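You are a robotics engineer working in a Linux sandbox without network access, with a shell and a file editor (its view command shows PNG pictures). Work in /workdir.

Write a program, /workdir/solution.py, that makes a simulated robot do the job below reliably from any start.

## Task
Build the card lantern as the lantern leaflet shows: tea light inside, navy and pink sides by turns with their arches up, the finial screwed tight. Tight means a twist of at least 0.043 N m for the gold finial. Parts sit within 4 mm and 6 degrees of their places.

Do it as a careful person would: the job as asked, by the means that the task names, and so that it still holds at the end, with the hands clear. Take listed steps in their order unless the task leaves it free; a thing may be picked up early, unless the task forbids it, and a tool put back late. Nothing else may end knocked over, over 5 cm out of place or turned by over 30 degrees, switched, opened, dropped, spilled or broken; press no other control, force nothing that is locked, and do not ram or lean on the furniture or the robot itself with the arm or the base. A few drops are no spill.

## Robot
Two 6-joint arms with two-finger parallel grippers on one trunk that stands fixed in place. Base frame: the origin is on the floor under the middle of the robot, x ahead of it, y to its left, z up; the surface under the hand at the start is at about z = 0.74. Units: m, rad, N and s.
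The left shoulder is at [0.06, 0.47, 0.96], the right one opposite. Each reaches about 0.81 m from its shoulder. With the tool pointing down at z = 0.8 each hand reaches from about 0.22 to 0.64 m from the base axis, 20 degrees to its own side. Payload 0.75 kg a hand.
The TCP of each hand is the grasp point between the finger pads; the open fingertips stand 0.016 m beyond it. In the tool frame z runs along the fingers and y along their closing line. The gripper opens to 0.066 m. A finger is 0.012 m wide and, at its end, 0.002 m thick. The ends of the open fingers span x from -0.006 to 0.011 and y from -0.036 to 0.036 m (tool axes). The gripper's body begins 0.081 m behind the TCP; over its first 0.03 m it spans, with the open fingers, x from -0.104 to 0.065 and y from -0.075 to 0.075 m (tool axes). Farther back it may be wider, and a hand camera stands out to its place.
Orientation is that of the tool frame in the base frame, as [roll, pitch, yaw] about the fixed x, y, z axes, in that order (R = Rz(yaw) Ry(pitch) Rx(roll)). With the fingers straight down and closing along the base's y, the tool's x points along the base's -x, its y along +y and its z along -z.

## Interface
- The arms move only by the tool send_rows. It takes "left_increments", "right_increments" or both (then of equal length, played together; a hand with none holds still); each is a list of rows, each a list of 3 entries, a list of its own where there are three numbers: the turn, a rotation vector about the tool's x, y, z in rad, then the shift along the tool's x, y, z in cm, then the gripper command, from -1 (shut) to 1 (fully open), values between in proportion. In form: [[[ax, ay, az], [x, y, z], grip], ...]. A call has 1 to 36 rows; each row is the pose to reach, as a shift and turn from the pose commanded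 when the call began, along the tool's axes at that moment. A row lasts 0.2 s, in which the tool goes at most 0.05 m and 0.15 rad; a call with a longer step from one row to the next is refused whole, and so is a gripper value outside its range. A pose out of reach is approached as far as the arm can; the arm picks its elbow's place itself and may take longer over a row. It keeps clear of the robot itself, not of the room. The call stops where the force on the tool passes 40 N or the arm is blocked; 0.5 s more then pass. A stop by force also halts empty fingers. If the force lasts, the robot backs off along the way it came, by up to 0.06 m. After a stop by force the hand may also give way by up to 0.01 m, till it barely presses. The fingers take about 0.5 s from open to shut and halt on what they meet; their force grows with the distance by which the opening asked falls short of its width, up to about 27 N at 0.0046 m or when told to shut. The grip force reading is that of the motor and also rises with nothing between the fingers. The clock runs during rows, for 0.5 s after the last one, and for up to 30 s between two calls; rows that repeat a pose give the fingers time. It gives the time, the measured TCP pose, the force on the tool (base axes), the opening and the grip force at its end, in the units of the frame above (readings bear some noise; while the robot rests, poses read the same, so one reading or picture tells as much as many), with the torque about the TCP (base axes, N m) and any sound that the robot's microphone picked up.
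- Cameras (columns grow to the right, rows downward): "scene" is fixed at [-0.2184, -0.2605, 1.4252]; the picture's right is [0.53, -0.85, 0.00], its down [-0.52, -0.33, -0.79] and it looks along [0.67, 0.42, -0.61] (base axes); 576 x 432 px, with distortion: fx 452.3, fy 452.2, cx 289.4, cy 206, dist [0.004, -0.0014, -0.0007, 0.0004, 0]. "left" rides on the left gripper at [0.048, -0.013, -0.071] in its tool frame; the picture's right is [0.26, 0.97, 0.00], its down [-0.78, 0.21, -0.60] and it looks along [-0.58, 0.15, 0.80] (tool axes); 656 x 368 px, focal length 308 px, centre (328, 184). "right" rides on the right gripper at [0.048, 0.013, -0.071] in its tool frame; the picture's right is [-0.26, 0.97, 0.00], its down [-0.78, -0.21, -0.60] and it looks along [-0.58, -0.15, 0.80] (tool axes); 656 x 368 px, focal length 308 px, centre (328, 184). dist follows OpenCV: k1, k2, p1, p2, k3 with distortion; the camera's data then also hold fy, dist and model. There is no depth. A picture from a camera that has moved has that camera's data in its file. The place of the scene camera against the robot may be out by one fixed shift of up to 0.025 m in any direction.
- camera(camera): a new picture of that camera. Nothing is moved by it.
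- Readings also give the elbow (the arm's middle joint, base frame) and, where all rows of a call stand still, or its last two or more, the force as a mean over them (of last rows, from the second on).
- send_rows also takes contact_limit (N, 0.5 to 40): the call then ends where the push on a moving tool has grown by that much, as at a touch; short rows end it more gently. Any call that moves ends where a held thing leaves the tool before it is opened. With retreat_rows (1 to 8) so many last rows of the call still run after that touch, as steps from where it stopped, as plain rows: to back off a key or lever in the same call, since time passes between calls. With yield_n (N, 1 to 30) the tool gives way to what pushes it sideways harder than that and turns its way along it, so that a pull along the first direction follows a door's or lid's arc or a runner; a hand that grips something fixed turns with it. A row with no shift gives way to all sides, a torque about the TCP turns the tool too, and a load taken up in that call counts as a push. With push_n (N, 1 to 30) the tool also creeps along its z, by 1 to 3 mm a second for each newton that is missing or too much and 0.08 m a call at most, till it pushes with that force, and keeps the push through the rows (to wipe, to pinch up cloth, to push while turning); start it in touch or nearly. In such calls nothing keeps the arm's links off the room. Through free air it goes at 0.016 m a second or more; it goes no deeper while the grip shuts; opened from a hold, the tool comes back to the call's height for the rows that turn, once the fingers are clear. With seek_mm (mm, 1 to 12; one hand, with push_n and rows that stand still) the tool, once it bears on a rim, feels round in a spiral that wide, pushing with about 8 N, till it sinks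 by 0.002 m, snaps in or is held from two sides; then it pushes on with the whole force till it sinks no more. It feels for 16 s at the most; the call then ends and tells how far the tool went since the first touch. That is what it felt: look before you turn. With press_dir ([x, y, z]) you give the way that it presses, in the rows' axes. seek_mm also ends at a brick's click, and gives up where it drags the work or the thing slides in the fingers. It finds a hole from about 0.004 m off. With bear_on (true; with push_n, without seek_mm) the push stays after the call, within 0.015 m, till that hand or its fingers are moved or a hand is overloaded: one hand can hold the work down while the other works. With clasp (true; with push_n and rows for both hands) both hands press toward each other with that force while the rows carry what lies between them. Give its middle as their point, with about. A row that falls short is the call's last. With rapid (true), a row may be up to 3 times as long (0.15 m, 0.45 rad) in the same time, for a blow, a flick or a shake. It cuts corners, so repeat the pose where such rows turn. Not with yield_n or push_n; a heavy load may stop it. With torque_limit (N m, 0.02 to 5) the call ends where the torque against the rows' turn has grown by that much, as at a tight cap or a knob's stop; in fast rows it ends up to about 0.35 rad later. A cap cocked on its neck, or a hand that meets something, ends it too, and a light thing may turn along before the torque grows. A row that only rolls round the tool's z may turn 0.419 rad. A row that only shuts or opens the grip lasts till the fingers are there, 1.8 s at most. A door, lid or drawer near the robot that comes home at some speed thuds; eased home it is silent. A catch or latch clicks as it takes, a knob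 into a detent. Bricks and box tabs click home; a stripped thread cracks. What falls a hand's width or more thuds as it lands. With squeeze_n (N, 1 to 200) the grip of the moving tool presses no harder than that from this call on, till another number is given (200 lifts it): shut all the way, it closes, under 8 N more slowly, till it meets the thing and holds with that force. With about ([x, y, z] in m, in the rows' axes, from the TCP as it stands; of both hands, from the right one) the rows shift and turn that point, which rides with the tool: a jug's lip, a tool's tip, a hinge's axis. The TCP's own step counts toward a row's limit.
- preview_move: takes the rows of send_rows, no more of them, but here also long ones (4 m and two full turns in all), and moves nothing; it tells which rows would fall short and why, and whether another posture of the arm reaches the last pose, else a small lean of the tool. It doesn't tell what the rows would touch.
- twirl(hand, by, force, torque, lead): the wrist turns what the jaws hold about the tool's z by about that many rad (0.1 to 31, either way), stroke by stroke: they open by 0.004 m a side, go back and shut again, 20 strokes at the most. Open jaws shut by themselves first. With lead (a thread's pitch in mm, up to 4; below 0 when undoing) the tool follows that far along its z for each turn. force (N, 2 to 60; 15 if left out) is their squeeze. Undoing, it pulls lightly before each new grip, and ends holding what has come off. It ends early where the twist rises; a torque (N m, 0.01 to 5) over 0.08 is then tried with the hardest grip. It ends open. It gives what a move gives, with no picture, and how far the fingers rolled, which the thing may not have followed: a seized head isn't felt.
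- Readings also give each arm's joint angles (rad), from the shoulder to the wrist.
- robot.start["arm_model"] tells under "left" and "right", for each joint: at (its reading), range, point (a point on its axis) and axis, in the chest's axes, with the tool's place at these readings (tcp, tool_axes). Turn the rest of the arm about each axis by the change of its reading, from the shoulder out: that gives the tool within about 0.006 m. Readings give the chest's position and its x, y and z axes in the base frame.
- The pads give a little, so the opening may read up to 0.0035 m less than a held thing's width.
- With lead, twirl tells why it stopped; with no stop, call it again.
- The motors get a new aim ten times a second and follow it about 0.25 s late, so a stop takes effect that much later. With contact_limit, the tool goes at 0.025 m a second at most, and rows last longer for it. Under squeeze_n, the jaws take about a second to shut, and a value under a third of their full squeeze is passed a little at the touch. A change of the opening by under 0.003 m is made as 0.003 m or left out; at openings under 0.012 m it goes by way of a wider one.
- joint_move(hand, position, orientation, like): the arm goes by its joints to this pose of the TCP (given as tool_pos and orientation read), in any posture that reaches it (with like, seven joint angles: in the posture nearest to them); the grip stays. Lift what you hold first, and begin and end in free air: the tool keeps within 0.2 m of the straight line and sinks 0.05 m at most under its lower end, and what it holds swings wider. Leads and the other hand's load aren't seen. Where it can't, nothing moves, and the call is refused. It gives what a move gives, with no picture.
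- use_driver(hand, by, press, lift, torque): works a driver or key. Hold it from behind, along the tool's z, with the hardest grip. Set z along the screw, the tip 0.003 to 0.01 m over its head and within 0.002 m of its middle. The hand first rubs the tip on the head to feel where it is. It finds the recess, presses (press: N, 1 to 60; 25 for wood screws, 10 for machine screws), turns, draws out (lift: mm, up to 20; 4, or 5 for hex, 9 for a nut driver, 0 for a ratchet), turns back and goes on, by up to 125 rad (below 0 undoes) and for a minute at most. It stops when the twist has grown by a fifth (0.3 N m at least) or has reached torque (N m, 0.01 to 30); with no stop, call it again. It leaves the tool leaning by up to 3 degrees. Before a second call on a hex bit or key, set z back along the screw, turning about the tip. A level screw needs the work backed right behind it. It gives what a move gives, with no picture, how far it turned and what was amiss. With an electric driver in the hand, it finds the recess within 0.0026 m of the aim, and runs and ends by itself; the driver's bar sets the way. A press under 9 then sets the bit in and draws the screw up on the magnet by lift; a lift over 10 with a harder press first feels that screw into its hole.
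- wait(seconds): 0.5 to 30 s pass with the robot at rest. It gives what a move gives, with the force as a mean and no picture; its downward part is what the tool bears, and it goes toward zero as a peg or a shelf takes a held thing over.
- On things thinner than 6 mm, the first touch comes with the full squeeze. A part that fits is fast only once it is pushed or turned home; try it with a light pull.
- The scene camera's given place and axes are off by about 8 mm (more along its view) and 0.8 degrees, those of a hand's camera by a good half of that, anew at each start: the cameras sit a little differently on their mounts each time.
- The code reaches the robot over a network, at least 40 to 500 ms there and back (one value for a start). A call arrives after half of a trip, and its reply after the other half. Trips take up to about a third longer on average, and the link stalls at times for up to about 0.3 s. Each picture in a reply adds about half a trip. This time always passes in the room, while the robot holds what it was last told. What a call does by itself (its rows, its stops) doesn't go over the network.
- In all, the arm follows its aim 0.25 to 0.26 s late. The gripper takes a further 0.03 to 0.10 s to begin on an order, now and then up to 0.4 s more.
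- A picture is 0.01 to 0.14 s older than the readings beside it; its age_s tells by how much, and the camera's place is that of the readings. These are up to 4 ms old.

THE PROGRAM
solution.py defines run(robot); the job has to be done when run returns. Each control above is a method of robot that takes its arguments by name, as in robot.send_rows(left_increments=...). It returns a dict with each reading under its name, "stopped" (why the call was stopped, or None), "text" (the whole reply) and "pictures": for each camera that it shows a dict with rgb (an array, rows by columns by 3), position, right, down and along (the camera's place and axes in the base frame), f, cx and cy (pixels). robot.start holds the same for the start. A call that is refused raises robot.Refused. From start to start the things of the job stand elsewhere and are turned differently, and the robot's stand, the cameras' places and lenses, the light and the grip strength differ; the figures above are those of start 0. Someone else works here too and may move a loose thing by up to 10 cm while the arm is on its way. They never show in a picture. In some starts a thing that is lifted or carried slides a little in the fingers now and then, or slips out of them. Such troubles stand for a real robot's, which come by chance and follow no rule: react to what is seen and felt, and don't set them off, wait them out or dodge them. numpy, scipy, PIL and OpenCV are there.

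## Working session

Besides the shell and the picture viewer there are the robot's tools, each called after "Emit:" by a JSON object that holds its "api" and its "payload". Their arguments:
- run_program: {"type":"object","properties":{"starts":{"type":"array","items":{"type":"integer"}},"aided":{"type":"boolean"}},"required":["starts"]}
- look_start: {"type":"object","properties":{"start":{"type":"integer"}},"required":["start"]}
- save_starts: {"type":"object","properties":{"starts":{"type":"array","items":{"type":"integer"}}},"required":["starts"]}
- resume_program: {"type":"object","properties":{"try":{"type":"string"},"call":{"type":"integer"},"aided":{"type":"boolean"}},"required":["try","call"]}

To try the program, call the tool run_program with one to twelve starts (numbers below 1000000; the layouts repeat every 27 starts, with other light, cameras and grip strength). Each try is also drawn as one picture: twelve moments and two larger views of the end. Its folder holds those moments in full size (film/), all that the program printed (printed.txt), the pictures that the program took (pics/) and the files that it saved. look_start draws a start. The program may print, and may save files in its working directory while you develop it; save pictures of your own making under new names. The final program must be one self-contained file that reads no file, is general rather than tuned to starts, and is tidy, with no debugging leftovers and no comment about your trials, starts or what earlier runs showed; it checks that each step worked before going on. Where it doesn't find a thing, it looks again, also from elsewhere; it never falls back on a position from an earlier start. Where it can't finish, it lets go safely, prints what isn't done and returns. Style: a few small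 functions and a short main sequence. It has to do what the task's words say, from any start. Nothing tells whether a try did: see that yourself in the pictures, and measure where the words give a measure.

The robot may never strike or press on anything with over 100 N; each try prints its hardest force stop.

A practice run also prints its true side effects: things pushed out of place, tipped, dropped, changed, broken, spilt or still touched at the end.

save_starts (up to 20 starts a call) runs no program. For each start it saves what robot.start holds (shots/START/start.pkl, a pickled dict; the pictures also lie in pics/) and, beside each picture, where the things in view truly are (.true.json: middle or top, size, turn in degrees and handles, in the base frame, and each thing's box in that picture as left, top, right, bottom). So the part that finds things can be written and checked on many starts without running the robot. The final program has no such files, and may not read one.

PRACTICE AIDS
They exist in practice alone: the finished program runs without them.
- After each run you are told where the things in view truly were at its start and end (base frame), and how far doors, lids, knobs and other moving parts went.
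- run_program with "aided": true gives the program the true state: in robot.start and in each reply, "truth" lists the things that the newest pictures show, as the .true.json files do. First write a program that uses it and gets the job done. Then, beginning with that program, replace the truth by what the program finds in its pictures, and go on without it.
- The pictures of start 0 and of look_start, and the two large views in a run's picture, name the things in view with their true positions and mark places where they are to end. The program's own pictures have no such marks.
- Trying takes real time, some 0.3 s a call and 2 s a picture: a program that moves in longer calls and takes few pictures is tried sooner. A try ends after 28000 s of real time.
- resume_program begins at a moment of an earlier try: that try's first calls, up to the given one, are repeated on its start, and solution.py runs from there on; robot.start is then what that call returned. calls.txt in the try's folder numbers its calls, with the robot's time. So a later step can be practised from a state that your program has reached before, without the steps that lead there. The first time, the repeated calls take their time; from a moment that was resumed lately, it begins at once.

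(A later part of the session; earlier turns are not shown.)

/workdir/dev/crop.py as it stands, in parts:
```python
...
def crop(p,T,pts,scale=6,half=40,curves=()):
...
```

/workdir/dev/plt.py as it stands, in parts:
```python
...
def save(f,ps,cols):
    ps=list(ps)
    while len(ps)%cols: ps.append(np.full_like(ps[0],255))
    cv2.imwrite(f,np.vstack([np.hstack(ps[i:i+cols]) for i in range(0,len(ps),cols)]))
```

Emit:
{"api": "run_program", "payload": {"starts": [412,413,414,415,416,417,418,419,420,421,422,423]}}

```text
start 412: the program ran to its end; ended at 1256 s after 604 calls; force stops 0; side effects: none; picture: runs/070_start412/film.png
truly, at the start (base frame, m): grooved post middle [0.518, 0.172, 0.81], turned -60.0 degrees; grooved post middle [0.518, 0.224, 0.81], turned -60.0 degrees; grooved post middle [0.518, 0.276, 0.81], turned -60.0 degrees; grooved post middle [0.576, 0.172, 0.81], turned -60.0 degrees; grooved post middle [0.576, 0.224, 0.81], turned -60.0 degrees; grooved post middle [0.576, 0.276, 0.81], turned -60.0 degrees; navy star side middle [0.514, -0.12, 0.8], turned -90.0 degrees; pink flower side middle [0.514, -0.196, 0.8], turned -90.0 degrees; navy star side middle [0.514, -0.272, 0.8], turned -90.0 degrees; pink flower side middle [0.58, -0.12, 0.8], turned -90.0 degrees; navy star side middle [0.58, -0.196, 0.8], turned -90.0 degrees; pink flower side middle [0.58, -0.272, 0.8], turned -90.0 degrees; battery tea light middle [0.389, 0.026, 0.768], turned 17.0 degrees; crown ring middle [0.385, 0.215, 0.762], turned -90.0 degrees; lantern roof middle [0.43, -0.202, 0.78], turned 93.0 degrees; gold finial middle [0.397, -0.039, 0.761], turned -115.0 degrees
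truly, at the end (base frame, m): grooved post middle [0.555, 0.041, 0.814], turned -96.0 degrees; grooved post middle [0.503, -0.032, 0.814], turned -96.0 degrees; grooved post middle [0.514, 0.071, 0.814], turned -156.0 degrees; grooved post middle [0.465, 0.05, 0.814], turned -96.0 degrees; grooved post middle [0.459, -0.003, 0.814], turned -36.0 degrees; navy star side middle [0.463, 0.022, 0.818], turned -96.0 degrees; pink flower side middle [0.489, 0.059, 0.818], turned -156.0 degrees; pink flower side middle [0.481, -0.019, 0.818], turned -36.0 degrees; navy star side middle [0.534, 0.055, 0.818], turned -36.0 degrees; crown ring middle [0.507, 0.018, 0.871], turned 144.0 degrees; lantern roof middle [0.507, 0.018, 0.899], turned 22.0 degrees; gold finial middle [0.507, 0.018, 0.932], turned -126.0 degrees
Once more, since the crown ring does not go home.
The lantern is built.

start 413: the program ran to its end; ended at 1087 s after 515 calls; force stops 0; side effects: none; picture: runs/070_start413/film.png
truly, at the start (base frame, m): grooved post middle [0.518, 0.122, 0.81], turned -60.0 degrees; grooved post middle [0.518, 0.174, 0.81], turned -60.0 degrees; grooved post middle [0.518, 0.226, 0.81], turned -60.0 degrees; grooved post middle [0.576, 0.122, 0.81], turned -60.0 degrees; grooved post middle [0.576, 0.174, 0.81], turned -60.0 degrees; grooved post middle [0.576, 0.226, 0.81], turned -60.0 degrees; navy star side middle [0.514, -0.17, 0.8], turned -90.0 degrees; pink flower side middle [0.514, -0.246, 0.8], turned -90.0 degrees; navy star side middle [0.514, -0.322, 0.8], turned -90.0 degrees; pink flower side middle [0.58, -0.17, 0.8], turned -90.0 degrees; navy star side middle [0.58, -0.246, 0.8], turned -90.0 degrees; pink flower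 side middle [0.58, -0.322, 0.8], turned -90.0 degrees; battery tea light middle [0.365, 0.002, 0.768], turned -90.0 degrees; crown ring middle [0.385, 0.165, 0.762], turned -90.0 degrees; lantern roof middle [0.405, -0.264, 0.78], turned 38.0 degrees; gold finial middle [0.384, -0.063, 0.761], turned 77.0 degrees
truly, at the end (base frame, m): grooved post middle [0.556, -0.014, 0.814], turned -95.0 degrees; grooved post middle [0.466, -0.008, 0.814], turned -95.0 degrees; grooved post middle [0.511, 0.014, 0.814], turned -35.0 degrees; grooved post middle [0.461, -0.061, 0.814], turned -35.0 degrees; navy star side middle [0.464, -0.035, 0.818], turned -94.0 degrees; pink flower side middle [0.489, 0.002, 0.818], turned -154.0 degrees; pink flower side middle [0.483, -0.076, 0.818], turned 145.0 degrees; navy star side middle [0.534, -0.002, 0.818], turned -34.0 degrees; crown ring middle [0.509, -0.039, 0.871], turned -34.0 degrees; lantern roof middle [0.509, -0.039, 0.899], turned 83.0 degrees; gold finial middle [0.509, -0.039, 0.932], turned 87.0 degrees; lantern plinth middle [0.509, -0.039, 0.759], turned -94.0 degrees; lantern project board middle [0.457, -0.04, 0.754], turned -90.0 degrees
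The lantern is built.

start 414: the program ran to its end; ended at 1156 s after 551 calls; force stops 0; side effects: none; picture: runs/070_start414/film.png
truly, at the start (base frame, m): grooved post middle [0.518, 0.221, 0.81], turned -60.0 degrees; grooved post middle [0.518, 0.273, 0.81], turned -60.0 degrees; grooved post middle [0.518, 0.325, 0.81], turned -60.0 degrees; grooved post middle [0.576, 0.221, 0.81], turned -60.0 degrees; grooved post middle [0.576, 0.273, 0.81], turned -60.0 degrees; grooved post middle [0.576, 0.325, 0.81], turned -60.0 degrees; navy star side middle [0.514, -0.07, 0.8], turned -90.0 degrees; pink flower side middle [0.514, -0.146, 0.8], turned -90.0 degrees; navy star side middle [0.514, -0.222, 0.8], turned -90.0 degrees; pink flower side middle [0.58, -0.07, 0.8], turned -90.0 degrees; navy star side middle [0.58, -0.146, 0.8], turned -90.0 degrees; pink flower side middle [0.58, -0.222, 0.8], turned -90.0 degrees; battery tea light middle [0.395, 0.1, 0.768], turned -53.0 degrees; crown ring middle [0.385, 0.265, 0.762], turned -90.0 degrees; lantern roof middle [0.385, -0.145, 0.78], turned -90.0 degrees; gold finial middle [0.389, 0.042, 0.761], turned 35.0 degrees
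truly, at the end (base frame, m): grooved post middle [0.553, 0.094, 0.814], turned -93.0 degrees; grooved post middle [0.51, 0.122, 0.814], turned -153.0 degrees; grooved post middle [0.463, 0.098, 0.814], turned -93.0 degrees; grooved post middle [0.459, 0.046, 0.814], turned -34.0 degrees; navy star side middle [0.462, 0.071, 0.818], turned -93.0 degrees; pink flower side middle [0.482, 0.031, 0.818], turned -33.0 degrees; navy star side middle [0.531, 0.106, 0.818], turned -33.0 degrees; pink flower side middle [0.486, 0.109, 0.818], turned -153.0 degrees; crown ring middle [0.507, 0.069, 0.871], turned 147.0 degrees; lantern roof middle [0.507, 0.069, 0.899], turned -96.0 degrees; gold finial middle [0.507, 0.069, 0.932], turned 51.0 degrees; lantern project board middle [0.457, 0.06, 0.754], turned -90.0 degrees; lantern plinth middle [0.507, 0.069, 0.759], turned -93.0 degrees
Once more, since the pink side has passed beside a post.
The lantern is built.

start 415: the program ran to its end; ended at 1228 s after 558 calls; force stops 0; side effects: none; picture: runs/070_start415/film.png
truly, at the start (base frame, m): grooved post middle [0.518, 0.171, 0.81], turned -60.0 degrees; grooved post middle [0.518, 0.223, 0.81], turned -60.0 degrees; grooved post middle [0.518, 0.275, 0.81], turned -60.0 degrees; grooved post middle [0.576, 0.171, 0.81], turned -60.0 degrees; grooved post middle [0.576, 0.223, 0.81], turned -60.0 degrees; grooved post middle [0.576, 0.275, 0.81], turned -60.0 degrees; navy star side middle [0.514, -0.12, 0.8], turned -90.0 degrees; pink flower side middle [0.514, -0.196, 0.8], turned -90.0 degrees; navy star side middle [0.514, -0.272, 0.8], turned -90.0 degrees; pink flower side middle [0.58, -0.12, 0.8], turned -90.0 degrees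; navy star side middle [0.58, -0.196, 0.8], turned -90.0 degrees; pink flower side middle [0.58, -0.272, 0.8], turned -90.0 degrees; battery tea light middle [0.365, 0.052, 0.768], turned -90.0 degrees; crown ring middle [0.385, 0.215, 0.762], turned -90.0 degrees; lantern roof middle [0.37, -0.218, 0.78], turned 6.0 degrees; gold finial middle [0.413, -0.032, 0.761], turned 5.0 degrees
truly, at the end (base frame, m): grooved post middle [0.462, -0.003, 0.814], turned -157.0 degrees; grooved post middle [0.502, -0.033, 0.814], turned -97.0 degrees; grooved post middle [0.515, 0.069, 0.814], turned -158.0 degrees; grooved post middle [0.466, 0.049, 0.814], turned -98.0 degrees; navy star side middle [0.463, 0.022, 0.818], turned -97.0 degrees; pink flower side middle [0.49, 0.058, 0.818], turned -157.0 degrees; navy star side middle [0.525, -0.025, 0.818], turned -157.0 degrees; pink flower side middle [0.481, -0.019, 0.818], turned -37.0 degrees; crown ring middle [0.508, 0.017, 0.871], turned 143.0 degrees; lantern roof middle [0.508, 0.017, 0.899], turned 21.0 degrees; gold finial middle [0.508, 0.017, 0.932], turned 12.0 degrees; lantern project board middle [0.457, 0.01, 0.754], turned -90.0 degrees
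The lantern is built.

start 416: the program ran to its end; ended at 1312 s after 601 calls; force stops 0; side effects: none; picture: runs/070_start416/film.png
truly, at the start (base frame, m): grooved post middle [0.518, 0.171, 0.81], turned -60.0 degrees; grooved post middle [0.518, 0.223, 0.81], turned -60.0 degrees; grooved post middle [0.518, 0.275, 0.81], turned -60.0 degrees; grooved post middle [0.576, 0.171, 0.81], turned -60.0 degrees; grooved post middle [0.576, 0.223, 0.81], turned -60.0 degrees; grooved post middle [0.576, 0.275, 0.81], turned -60.0 degrees; navy star side middle [0.514, -0.12, 0.8], turned -90.0 degrees; pink flower side middle [0.514, -0.196, 0.8], turned -90.0 degrees; navy star side middle [0.514, -0.272, 0.8], turned -90.0 degrees; pink flower side middle [0.58, -0.12, 0.8], turned -90.0 degrees; navy star side middle [0.58, -0.196, 0.8], turned -90.0 degrees; pink flower side middle [0.58, -0.272, 0.8], turned -90.0 degrees; battery tea light middle [0.388, 0.056, 0.768], turned 38.0 degrees; crown ring middle [0.385, 0.215, 0.762], turned -90.0 degrees; lantern roof middle [0.393, -0.234, 0.78], turned 93.0 degrees; gold finial middle [0.365, -0.032, 0.761], turned -90.0 degrees
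truly, at the end (base frame, m): grooved post middle [0.46, -0.005, 0.814], turned -159.0 degrees; grooved post middle [0.499, -0.036, 0.814], turned -99.0 degrees; grooved post middle [0.515, 0.066, 0.814], turned -159.0 degrees; grooved post middle [0.466, 0.047, 0.814], turned -99.0 degrees; grooved post middle [0.555, 0.034, 0.814], turned -99.0 degrees; navy star side middle [0.462, 0.02, 0.818], turned -99.0 degrees; pink flower side middle [0.49, 0.056, 0.818], turned -159.0 degrees; pink flower side middle [0.478, -0.022, 0.818], turned -39.0 degrees; navy star side middle [0.535, 0.049, 0.818], turned -39.0 degrees; crown ring middle [0.506, 0.014, 0.871], turned 141.0 degrees; lantern roof middle [0.506, 0.014, 0.899], turned 19.0 degrees; gold finial middle [0.506, 0.014, 0.932], turned -107.0 degrees; lantern project board middle [0.457, 0.01, 0.754], turned -90.0 degrees
The lantern is built.

start 417: the program ran to its end; ended at 1118 s after 528 calls; force stops 0; side effects: none; picture: runs/070_start417/film.png
truly, at the start (base frame, m): grooved post middle [0.518, 0.171, 0.81], turned -60.0 degrees; grooved post middle [0.518, 0.223, 0.81], turned -60.0 degrees; grooved post middle [0.518, 0.275, 0.81], turned -60.0 degrees; grooved post middle [0.576, 0.171, 0.81], turned -60.0 degrees; grooved post middle [0.576, 0.223, 0.81], turned -60.0 degrees; grooved post middle [0.576, 0.275, 0.81], turned -60.0 degrees; navy star side middle [0.514, -0.12, 0.8], turned -90.0 degrees; pink flower side middle [0.514, -0.196, 0.8], turned -90.0 degrees; navy star side middle [0.514, -0.272, 0.8], turned -90.0 degrees; pink flower side middle [0.58, -0.12, 0.8], turned -90.0 degrees; navy star side middle [0.58, -0.196, 0.8], turned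 -90.0 degrees; pink flower side middle [0.58, -0.272, 0.8], turned -90.0 degrees; battery tea light middle [0.365, 0.052, 0.768], turned -90.0 degrees; crown ring middle [0.385, 0.215, 0.762], turned -90.0 degrees; lantern roof middle [0.369, -0.24, 0.78], turned -177.0 degrees; gold finial middle [0.406, -0.006, 0.761], turned -172.0 degrees
truly, at the end (base frame, m): grooved post middle [0.501, -0.039, 0.814], turned -97.0 degrees; grooved post middle [0.513, 0.063, 0.814], turned -157.0 degrees; grooved post middle [0.464, 0.043, 0.814], turned -97.0 degrees; grooved post middle [0.457, -0.01, 0.814], turned -37.0 degrees; navy star side middle [0.461, 0.015, 0.818], turned -96.0 degrees; pink flower side middle [0.488, 0.052, 0.818], turned -157.0 degrees; pink flower side middle [0.479, -0.026, 0.818], turned -36.0 degrees; crown ring middle [0.506, 0.011, 0.871], turned -36.0 degrees; lantern roof middle [0.506, 0.011, 0.899], turned -159.0 degrees; gold finial middle [0.506, 0.011, 0.932], turned -151.0 degrees
The lantern is built.

start 418: the program ran to its end; ended at 1118 s after 552 calls; force stops 0; side effects: none; picture: runs/070_start418/film.png
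truly, at the start (base frame, m): grooved post middle [0.518, 0.071, 0.81], turned -60.0 degrees; grooved post middle [0.518, 0.123, 0.81], turned -60.0 degrees; grooved post middle [0.518, 0.175, 0.81], turned -60.0 degrees; grooved post middle [0.576, 0.071, 0.81], turned -60.0 degrees; grooved post middle [0.576, 0.123, 0.81], turned -60.0 degrees; grooved post middle [0.576, 0.175, 0.81], turned -60.0 degrees; navy star side middle [0.514, -0.22, 0.8], turned -90.0 degrees; pink flower side middle [0.514, -0.296, 0.8], turned -90.0 degrees; navy star side middle [0.514, -0.372, 0.8], turned -90.0 degrees; pink flower side middle [0.58, -0.22, 0.8], turned -90.0 degrees; navy star side middle [0.58, -0.296, 0.8], turned -90.0 degrees; pink flower side middle [0.58, -0.372, 0.8], turned -90.0 degrees; battery tea light middle [0.365, -0.048, 0.768], turned -90.0 degrees; crown ring middle [0.385, 0.115, 0.762], turned -90.0 degrees; lantern roof middle [0.332, -0.297, 0.78], turned 145.0 degrees; gold finial middle [0.371, -0.154, 0.761], turned 8.0 degrees
truly, at the end (base frame, m): grooved post middle [0.499, -0.141, 0.815], turned -98.0 degrees; grooved post middle [0.555, -0.07, 0.814], turned -98.0 degrees; grooved post middle [0.466, -0.057, 0.814], turned -98.0 degrees; grooved post middle [0.513, -0.038, 0.814], turned -38.0 degrees; grooved post middle [0.457, -0.109, 0.814], turned -38.0 degrees; navy star side middle [0.462, -0.085, 0.818], turned -98.0 degrees; pink flower side middle [0.49, -0.049, 0.818], turned -159.0 degrees; navy star side middle [0.535, -0.055, 0.818], turned -38.0 degrees; pink flower side middle [0.479, -0.126, 0.818], turned 142.0 degrees; crown ring middle [0.507, -0.091, 0.871], turned -99.0 degrees; lantern roof middle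 [0.507, -0.091, 0.899], turned 79.0 degrees; gold finial middle [0.507, -0.091, 0.932], turned 95.0 degrees; lantern plinth middle [0.507, -0.091, 0.759], turned -98.0 degrees; lantern project board middle [0.457, -0.09, 0.754], turned -90.0 degrees
The lantern is built.

start 419: the program ran to its end; ended at 1372 s after 605 calls; force stops 0; side effects: none; picture: runs/070_start419/film.png
truly, at the start (base frame, m): grooved post middle [0.518, 0.171, 0.81], turned -60.0 degrees; grooved post middle [0.518, 0.223, 0.81], turned -60.0 degrees; grooved post middle [0.518, 0.275, 0.81], turned -60.0 degrees; grooved post middle [0.576, 0.171, 0.81], turned -60.0 degrees; grooved post middle [0.576, 0.223, 0.81], turned -60.0 degrees; grooved post middle [0.576, 0.275, 0.81], turned -60.0 degrees; navy star side middle [0.514, -0.12, 0.8], turned -90.0 degrees; pink flower side middle [0.514, -0.196, 0.8], turned -90.0 degrees; navy star side middle [0.514, -0.272, 0.8], turned -90.0 degrees; pink flower side middle [0.58, -0.12, 0.8], turned -90.0 degrees; navy star side middle [0.58, -0.196, 0.8], turned -90.0 degrees; pink flower side middle [0.58, -0.272, 0.8], turned -90.0 degrees; battery tea light middle [0.365, 0.052, 0.768], turned -90.0 degrees; crown ring middle [0.385, 0.215, 0.762], turned -90.0 degrees; lantern roof middle [0.4, -0.226, 0.78], turned -124.0 degrees; gold finial middle [0.414, -0.051, 0.761], turned 157.0 degrees
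truly, at the end (base frame, m): grooved post middle [0.556, 0.044, 0.814], turned -95.0 degrees; grooved post middle [0.506, -0.031, 0.815], turned -95.0 degrees; grooved post middle [0.515, 0.072, 0.814], turned -155.0 degrees; grooved post middle [0.466, 0.051, 0.814], turned -94.0 degrees; grooved post middle [0.461, -0.002, 0.814], turned -35.0 degrees; navy star side middle [0.465, 0.023, 0.818], turned -94.0 degrees; pink flower side middle [0.49, 0.06, 0.818], turned -155.0 degrees; navy star side middle [0.529, -0.021, 0.818], turned -155.0 degrees; pink flower side middle [0.483, -0.018, 0.818], turned -35.0 degrees; navy star side middle [0.535, 0.057, 0.818], turned -35.0 degrees; crown ring middle [0.509, 0.019, 0.871], turned 145.0 degrees; lantern roof middle [0.509, 0.019, 0.899], turned -97.0 degrees; gold finial middle [0.509, 0.019, 0.932], turned 155.0 degrees; lantern project board middle [0.457, 0.01, 0.754], turned -90.0 degrees
Once more, since the tea light does not go into the recess.
The lantern is built.

start 420: the program ran to its end; ended at 1190 s after 619 calls; force stops 0; side effects: none; picture: runs/070_start420/film.png
truly, at the start (base frame, m): grooved post middle [0.518, 0.171, 0.81], turned -60.0 degrees; grooved post middle [0.518, 0.223, 0.81], turned -60.0 degrees; grooved post middle [0.518, 0.275, 0.81], turned -60.0 degrees; grooved post middle [0.576, 0.171, 0.81], turned -60.0 degrees; grooved post middle [0.576, 0.223, 0.81], turned -60.0 degrees; grooved post middle [0.576, 0.275, 0.81], turned -60.0 degrees; navy star side middle [0.514, -0.12, 0.8], turned -90.0 degrees; pink flower side middle [0.514, -0.196, 0.8], turned -90.0 degrees; navy star side middle [0.514, -0.272, 0.8], turned -90.0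 degrees; pink flower side middle [0.58, -0.12, 0.8], turned -90.0 degrees; navy star side middle [0.58, -0.196, 0.8], turned -90.0 degrees; pink flower side middle [0.58, -0.272, 0.8], turned -90.0 degrees; battery tea light middle [0.401, 0.045, 0.768], turned 79.0 degrees; crown ring middle [0.385, 0.215, 0.762], turned -90.0 degrees; lantern roof middle [0.322, -0.215, 0.78], turned -41.0 degrees; gold finial middle [0.405, -0.059, 0.761], turned -54.0 degrees
truly, at the end (base frame, m): grooved post middle [0.555, 0.036, 0.814], turned -98.0 degrees; grooved post middle [0.515, 0.067, 0.814], turned -158.0 degrees; grooved post middle [0.466, 0.048, 0.814], turned -97.0 degrees; grooved post middle [0.458, -0.005, 0.814], turned -37.0 degrees; navy star side middle [0.463, 0.021, 0.818], turned -97.0 degrees; pink flower side middle [0.49, 0.056, 0.818], turned -158.0 degrees; pink flower side middle [0.479, -0.021, 0.818], turned -38.0 degrees; navy star side middle [0.534, 0.051, 0.818], turned -37.0 degrees; crown ring middle [0.507, 0.015, 0.871], turned -98.0 degrees; lantern roof middle [0.507, 0.015, 0.899], turned -100.0 degrees; gold finial middle [0.507, 0.015, 0.932], turned -78.0 degrees
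The lantern is built.

start 421: the program ran to its end; ended at 1218 s after 612 calls; force stops 0; side effects: none; picture: runs/070_start421/film.png
truly, at the start (base frame, m): grooved post middle [0.518, 0.171, 0.81], turned -60.0 degrees; grooved post middle [0.518, 0.223, 0.81], turned -60.0 degrees; grooved post middle [0.518, 0.275, 0.81], turned -60.0 degrees; grooved post middle [0.576, 0.171, 0.81], turned -60.0 degrees; grooved post middle [0.576, 0.223, 0.81], turned -60.0 degrees; grooved post middle [0.576, 0.275, 0.81], turned -60.0 degrees; navy star side middle [0.514, -0.12, 0.8], turned -90.0 degrees; pink flower side middle [0.514, -0.196, 0.8], turned -90.0 degrees; navy star side middle [0.514, -0.272, 0.8], turned -90.0 degrees; pink flower side middle [0.58, -0.12, 0.8], turned -90.0 degrees; navy star side middle [0.58, -0.196, 0.8], turned -90.0 degrees; pink flower side middle [0.58, -0.272, 0.8], turned -90.0 degrees; battery tea light middle [0.384, 0.039, 0.768], turned -73.0 degrees; crown ring middle [0.385, 0.215, 0.762], turned -90.0 degrees; lantern roof middle [0.368, -0.222, 0.78], turned -128.0 degrees; gold finial middle [0.411, -0.084, 0.761], turned 106.0 degrees
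truly, at the end (base frame, m): grooved post middle [0.557, 0.033, 0.814], turned -96.0 degrees; grooved post middle [0.505, -0.04, 0.814], turned -97.0 degrees; grooved post middle [0.464, -0.011, 0.814], turned -156.0 degrees; grooved post middle [0.516, 0.062, 0.814], turned -156.0 degrees; grooved post middle [0.467, 0.042, 0.814], turned -96.0 degrees; navy star side middle [0.465, 0.015, 0.818], turned -96.0 degrees; pink flower side middle [0.491, 0.051, 0.818], turned -156.0 degrees; pink flower side middle [0.483, -0.026, 0.818], turned -36.0 degrees; navy star side middle [0.536, 0.046, 0.818], turned -36.0 degrees; crown ring middle [0.51, 0.01, 0.871], turned -36.0 degrees; lantern roof middle [0.51, 0.01, 0.899], turned -99.0 degrees; gold finial middle [0.51, 0.01, 0.932], turned 89.0 degrees
The lantern is built.

start 422: the program ran to its end; ended at 1201 s after 533 calls; force stops 0; side effects: none; picture: runs/070_start422/film.png
truly, at the start (base frame, m): grooved post middle [0.518, 0.272, 0.81], turned -60.0 degrees; grooved post middle [0.518, 0.324, 0.81], turned -60.0 degrees; grooved post middle [0.518, 0.376, 0.81], turned -60.0 degrees; grooved post middle [0.576, 0.272, 0.81], turned -60.0 degrees; grooved post middle [0.576, 0.324, 0.81], turned -60.0 degrees; grooved post middle [0.576, 0.376, 0.81], turned -60.0 degrees; navy star side middle [0.514, -0.02, 0.8], turned -90.0 degrees; pink flower side middle [0.514, -0.096, 0.8], turned -90.0 degrees; navy star side middle [0.514, -0.172, 0.8], turned -90.0 degrees; pink flower side middle [0.58, -0.02, 0.8], turned -90.0 degrees; navy star side middle [0.58, -0.096, 0.8], turned -90.0 degrees; pink flower side middle [0.58, -0.172, 0.8], turned -90.0 degrees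; battery tea light middle [0.365, 0.152, 0.768], turned -90.0 degrees; crown ring middle [0.385, 0.315, 0.762], turned -90.0 degrees; lantern roof middle [0.35, -0.138, 0.78], turned -163.0 degrees; gold finial middle [0.398, 0.057, 0.761], turned 21.0 degrees
truly, at the end (base frame, m): grooved post middle [0.499, 0.063, 0.814], turned -96.0 degrees; grooved post middle [0.551, 0.137, 0.814], turned -96.0 degrees; grooved post middle [0.458, 0.092, 0.814], turned -156.0 degrees; grooved post middle [0.509, 0.166, 0.814], turned -156.0 degrees; grooved post middle [0.461, 0.145, 0.814], turned -96.0 degrees; navy star side middle [0.459, 0.118, 0.818], turned -96.0 degrees; navy star side middle [0.522, 0.073, 0.818], turned -156.0 degrees; pink flower side middle [0.477, 0.077, 0.818], turned -36.0 degrees; navy star side middle [0.53, 0.15, 0.818], turned -36.0 degrees; pink flower side middle [0.485, 0.155, 0.818], turned -156.0 degrees; crown ring middle [0.504, 0.114, 0.871], turned -96.0 degrees; lantern roof middle [0.504, 0.114, 0.899], turned 142.0 degrees; gold finial middle [0.504, 0.114, 0.932], turned 53.0 degrees; lantern project board middle [0.457, 0.11, 0.754], turned -90.0 degrees; lantern plinth middle [0.504, 0.114, 0.759], turned -95.0 degrees
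The lantern is built.

start 423: the program ran to its end; ended at 1117 s after 564 calls; force stops 0; side effects: none; picture: runs/070_start423/film.png
truly, at the start (base frame, m): grooved post middle [0.518, 0.171, 0.81], turned -60.0 degrees; grooved post middle [0.518, 0.223, 0.81], turned -60.0 degrees; grooved post middle [0.518, 0.275, 0.81], turned -60.0 degrees; grooved post middle [0.576, 0.171, 0.81], turned -60.0 degrees; grooved post middle [0.576, 0.223, 0.81], turned -60.0 degrees; grooved post middle [0.576, 0.275, 0.81], turned -60.0 degrees; navy star side middle [0.514, -0.12, 0.8], turned -90.0 degrees; pink flower side middle [0.514, -0.196, 0.8], turned -90.0 degrees; navy star side middle [0.514, -0.272, 0.8], turned -90.0 degrees; pink flower side middle [0.58, -0.12, 0.8], turned -90.0 degrees; navy star side middle [0.58, -0.196, 0.8], turned -90.0 degrees; pink flower side middle [0.58, -0.272, 0.8], turned -90.0 degrees; battery tea light middle [0.375, 0.03, 0.768], turned 154.0 degrees; crown ring middle [0.385, 0.215, 0.762], turned -90.0 degrees; lantern roof middle [0.319, -0.223, 0.78], turned 113.0 degrees; gold finial middle [0.391, -0.067, 0.761], turned -72.0 degrees
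truly, at the end (base frame, m): grooved post middle [0.554, 0.034, 0.814], turned -101.0 degrees; grooved post middle [0.496, -0.035, 0.814], turned -101.0 degrees; grooved post middle [0.457, -0.002, 0.814], turned -161.0 degrees; grooved post middle [0.515, 0.067, 0.814], turned -161.0 degrees; grooved post middle [0.465, 0.05, 0.814], turned -101.0 degrees; navy star side middle [0.46, 0.024, 0.818], turned -101.0 degrees; pink flower side middle [0.49, 0.058, 0.818], turned -161.0 degrees; pink flower side middle [0.475, -0.019, 0.818], turned -41.0 degrees; navy star side middle [0.534, 0.049, 0.818], turned -41.0 degrees; crown ring middle [0.505, 0.015, 0.871], turned -41.0 degrees; lantern roof middle [0.505, 0.015, 0.899], turned 137.0 degrees; gold finial middle [0.505, 0.015, 0.932], turned 9.0 degrees
The lantern is built.
```

```bash
cd /workdir; ls runs/070_start423 runs/070_start423/film; python - <<'EOF'
from PIL import Image
import glob
ims=[]
for s in range(412,424):
    im=Image.open(f'runs/070_start{s}/film.png'); ims.append(im.crop((53,600,586,1000)))
W=Image.new('RGB',(533*4,400*3))
for k,im in enumerate(ims): W.paste(im,(533*(k%4),400*(k//4)))
W.save('dev/a.png'); print(W.size)
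EOF
grep -h -i "force\|hardest" runs/070_start4*/printed.txt | head; cat shots/0/pics/*scene*.true.json 2>/dev/null | head -c 2500
```

```text
runs/070_start423:
calls.txt
film
film.png
pics
printed.txt
solution.py

runs/070_start423/film:
00_0s.png
01_40s.png
02_86s.png
03_129s.png
04_193s.png
05_269s.png
06_335s.png
07_465s.png
08_657s.png
09_831s.png
10_973s.png
11_1117s.png
(2132, 1200)
{"time_s": 0.0, "things": [{"name": "grooved post", "centre": [0.518, 0.171, 0.81], "size": [0.014, 0.016, 0.121], "yaw": -60.0, "tilt": 0, "foot_top_z": [0.75, 0.871], "box": [302, 168, 309, 209]}, {"name": "grooved post", "centre": [0.518, 0.223, 0.81], "size": [0.014, 0.016, 0.121], "yaw": -60.0, "tilt": 0, "foot_top_z": [0.75, 0.871], "box": [284, 163, 290, 202]}, {"name": "grooved post", "centre": [0.518, 0.275, 0.81], "size": [0.014, 0.016, 0.121], "yaw": -60.0, "tilt": 0, "foot_top_z": [0.75, 0.871], "box": [265, 157, 273, 195]}, {"name": "grooved post", "centre": [0.576, 0.171, 0.81], "size": [0.014, 0.016, 0.121], "yaw": -60.0, "tilt": 0, "foot_top_z": [0.75, 0.871], "box": [314, 158, 321, 196]}, {"name": "grooved post", "centre": [0.576, 0.223, 0.81], "size": [0.014, 0.016, 0.121], "yaw": -60.0, "tilt": 0, "foot_top_z": [0.75, 0.871], "box": [296, 152, 302, 190]}, {"name": "grooved post", "centre": [0.576, 0.275, 0.81], "size": [0.014, 0.016, 0.121], "yaw": -60.0, "tilt": 0, "foot_top_z": [0.75, 0.871], "box": [279, 147, 284, 184]}, {"name": "navy star side", "centre": [0.514, -0.12, 0.8], "size": [0.046, 0.002, 0.1], "yaw": -90.0, "tilt": 1, "foot_top_z": [0.75, 0.85], "box": [410, 217, 438, 259]}, {"name": "pink flower side", "centre": [0.514, -0.196, 0.8], "size": [0.046, 0.002, 0.1], "yaw": -90.0, "tilt": 1, "foot_top_z": [0.75, 0.85], "box": [444, 229, 476, 273]}, {"name":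 "navy star side", "centre": [0.514, -0.272, 0.8], "size": [0.046, 0.002, 0.1], "yaw": -90.0, "tilt": 1, "foot_top_z": [0.75, 0.85], "box": [481, 243, 518, 287]}, {"name": "pink flower side", "centre": [0.58, -0.12, 0.8], "size": [0.046, 0.002, 0.1], "yaw": -90.0, "tilt": 1, "foot_top_z": [0.75, 0.85], "box": [423, 200, 448, 242]}, {"name": "navy star side", "centre": [0.58, -0.196, 0.8], "size": [0.046, 0.002, 0.1], "yaw": -90.0, "tilt": 1, "foot_top_z": [0.75, 0.85], "box": [457, 212, 485, 254]}, {"name": "pink flower side", "centre": [0.58, -0.272, 0.8], "size": [0.046, 0.002, 0.1], "yaw": -90.0, "tilt": 1, "foot_top_z": [0.75, 0.85], "box": [494, 223, 525, 251]}, {"name": "battery tea light", "centre": [0.365, 0.052, 0.768], "size": [0.037, 0.037, 0.036], "yaw": -90.0, "tilt": 0, "foot_top_z": [0.75, 0.786], "box": [308, 256, 325, 274]}, {"name": "crown ring", "centre": [0.385, 0.215, 0.762], "size": [0.136, 0.118, 0.007], "yaw": -90.0, "tilt": 0, "foot_top_z": [0.759, 0.766], "box": [231, 213, 285, 254]}, {"name": "lantern roof", "centre": [0.347, -0.183, 0.78], "size"
```

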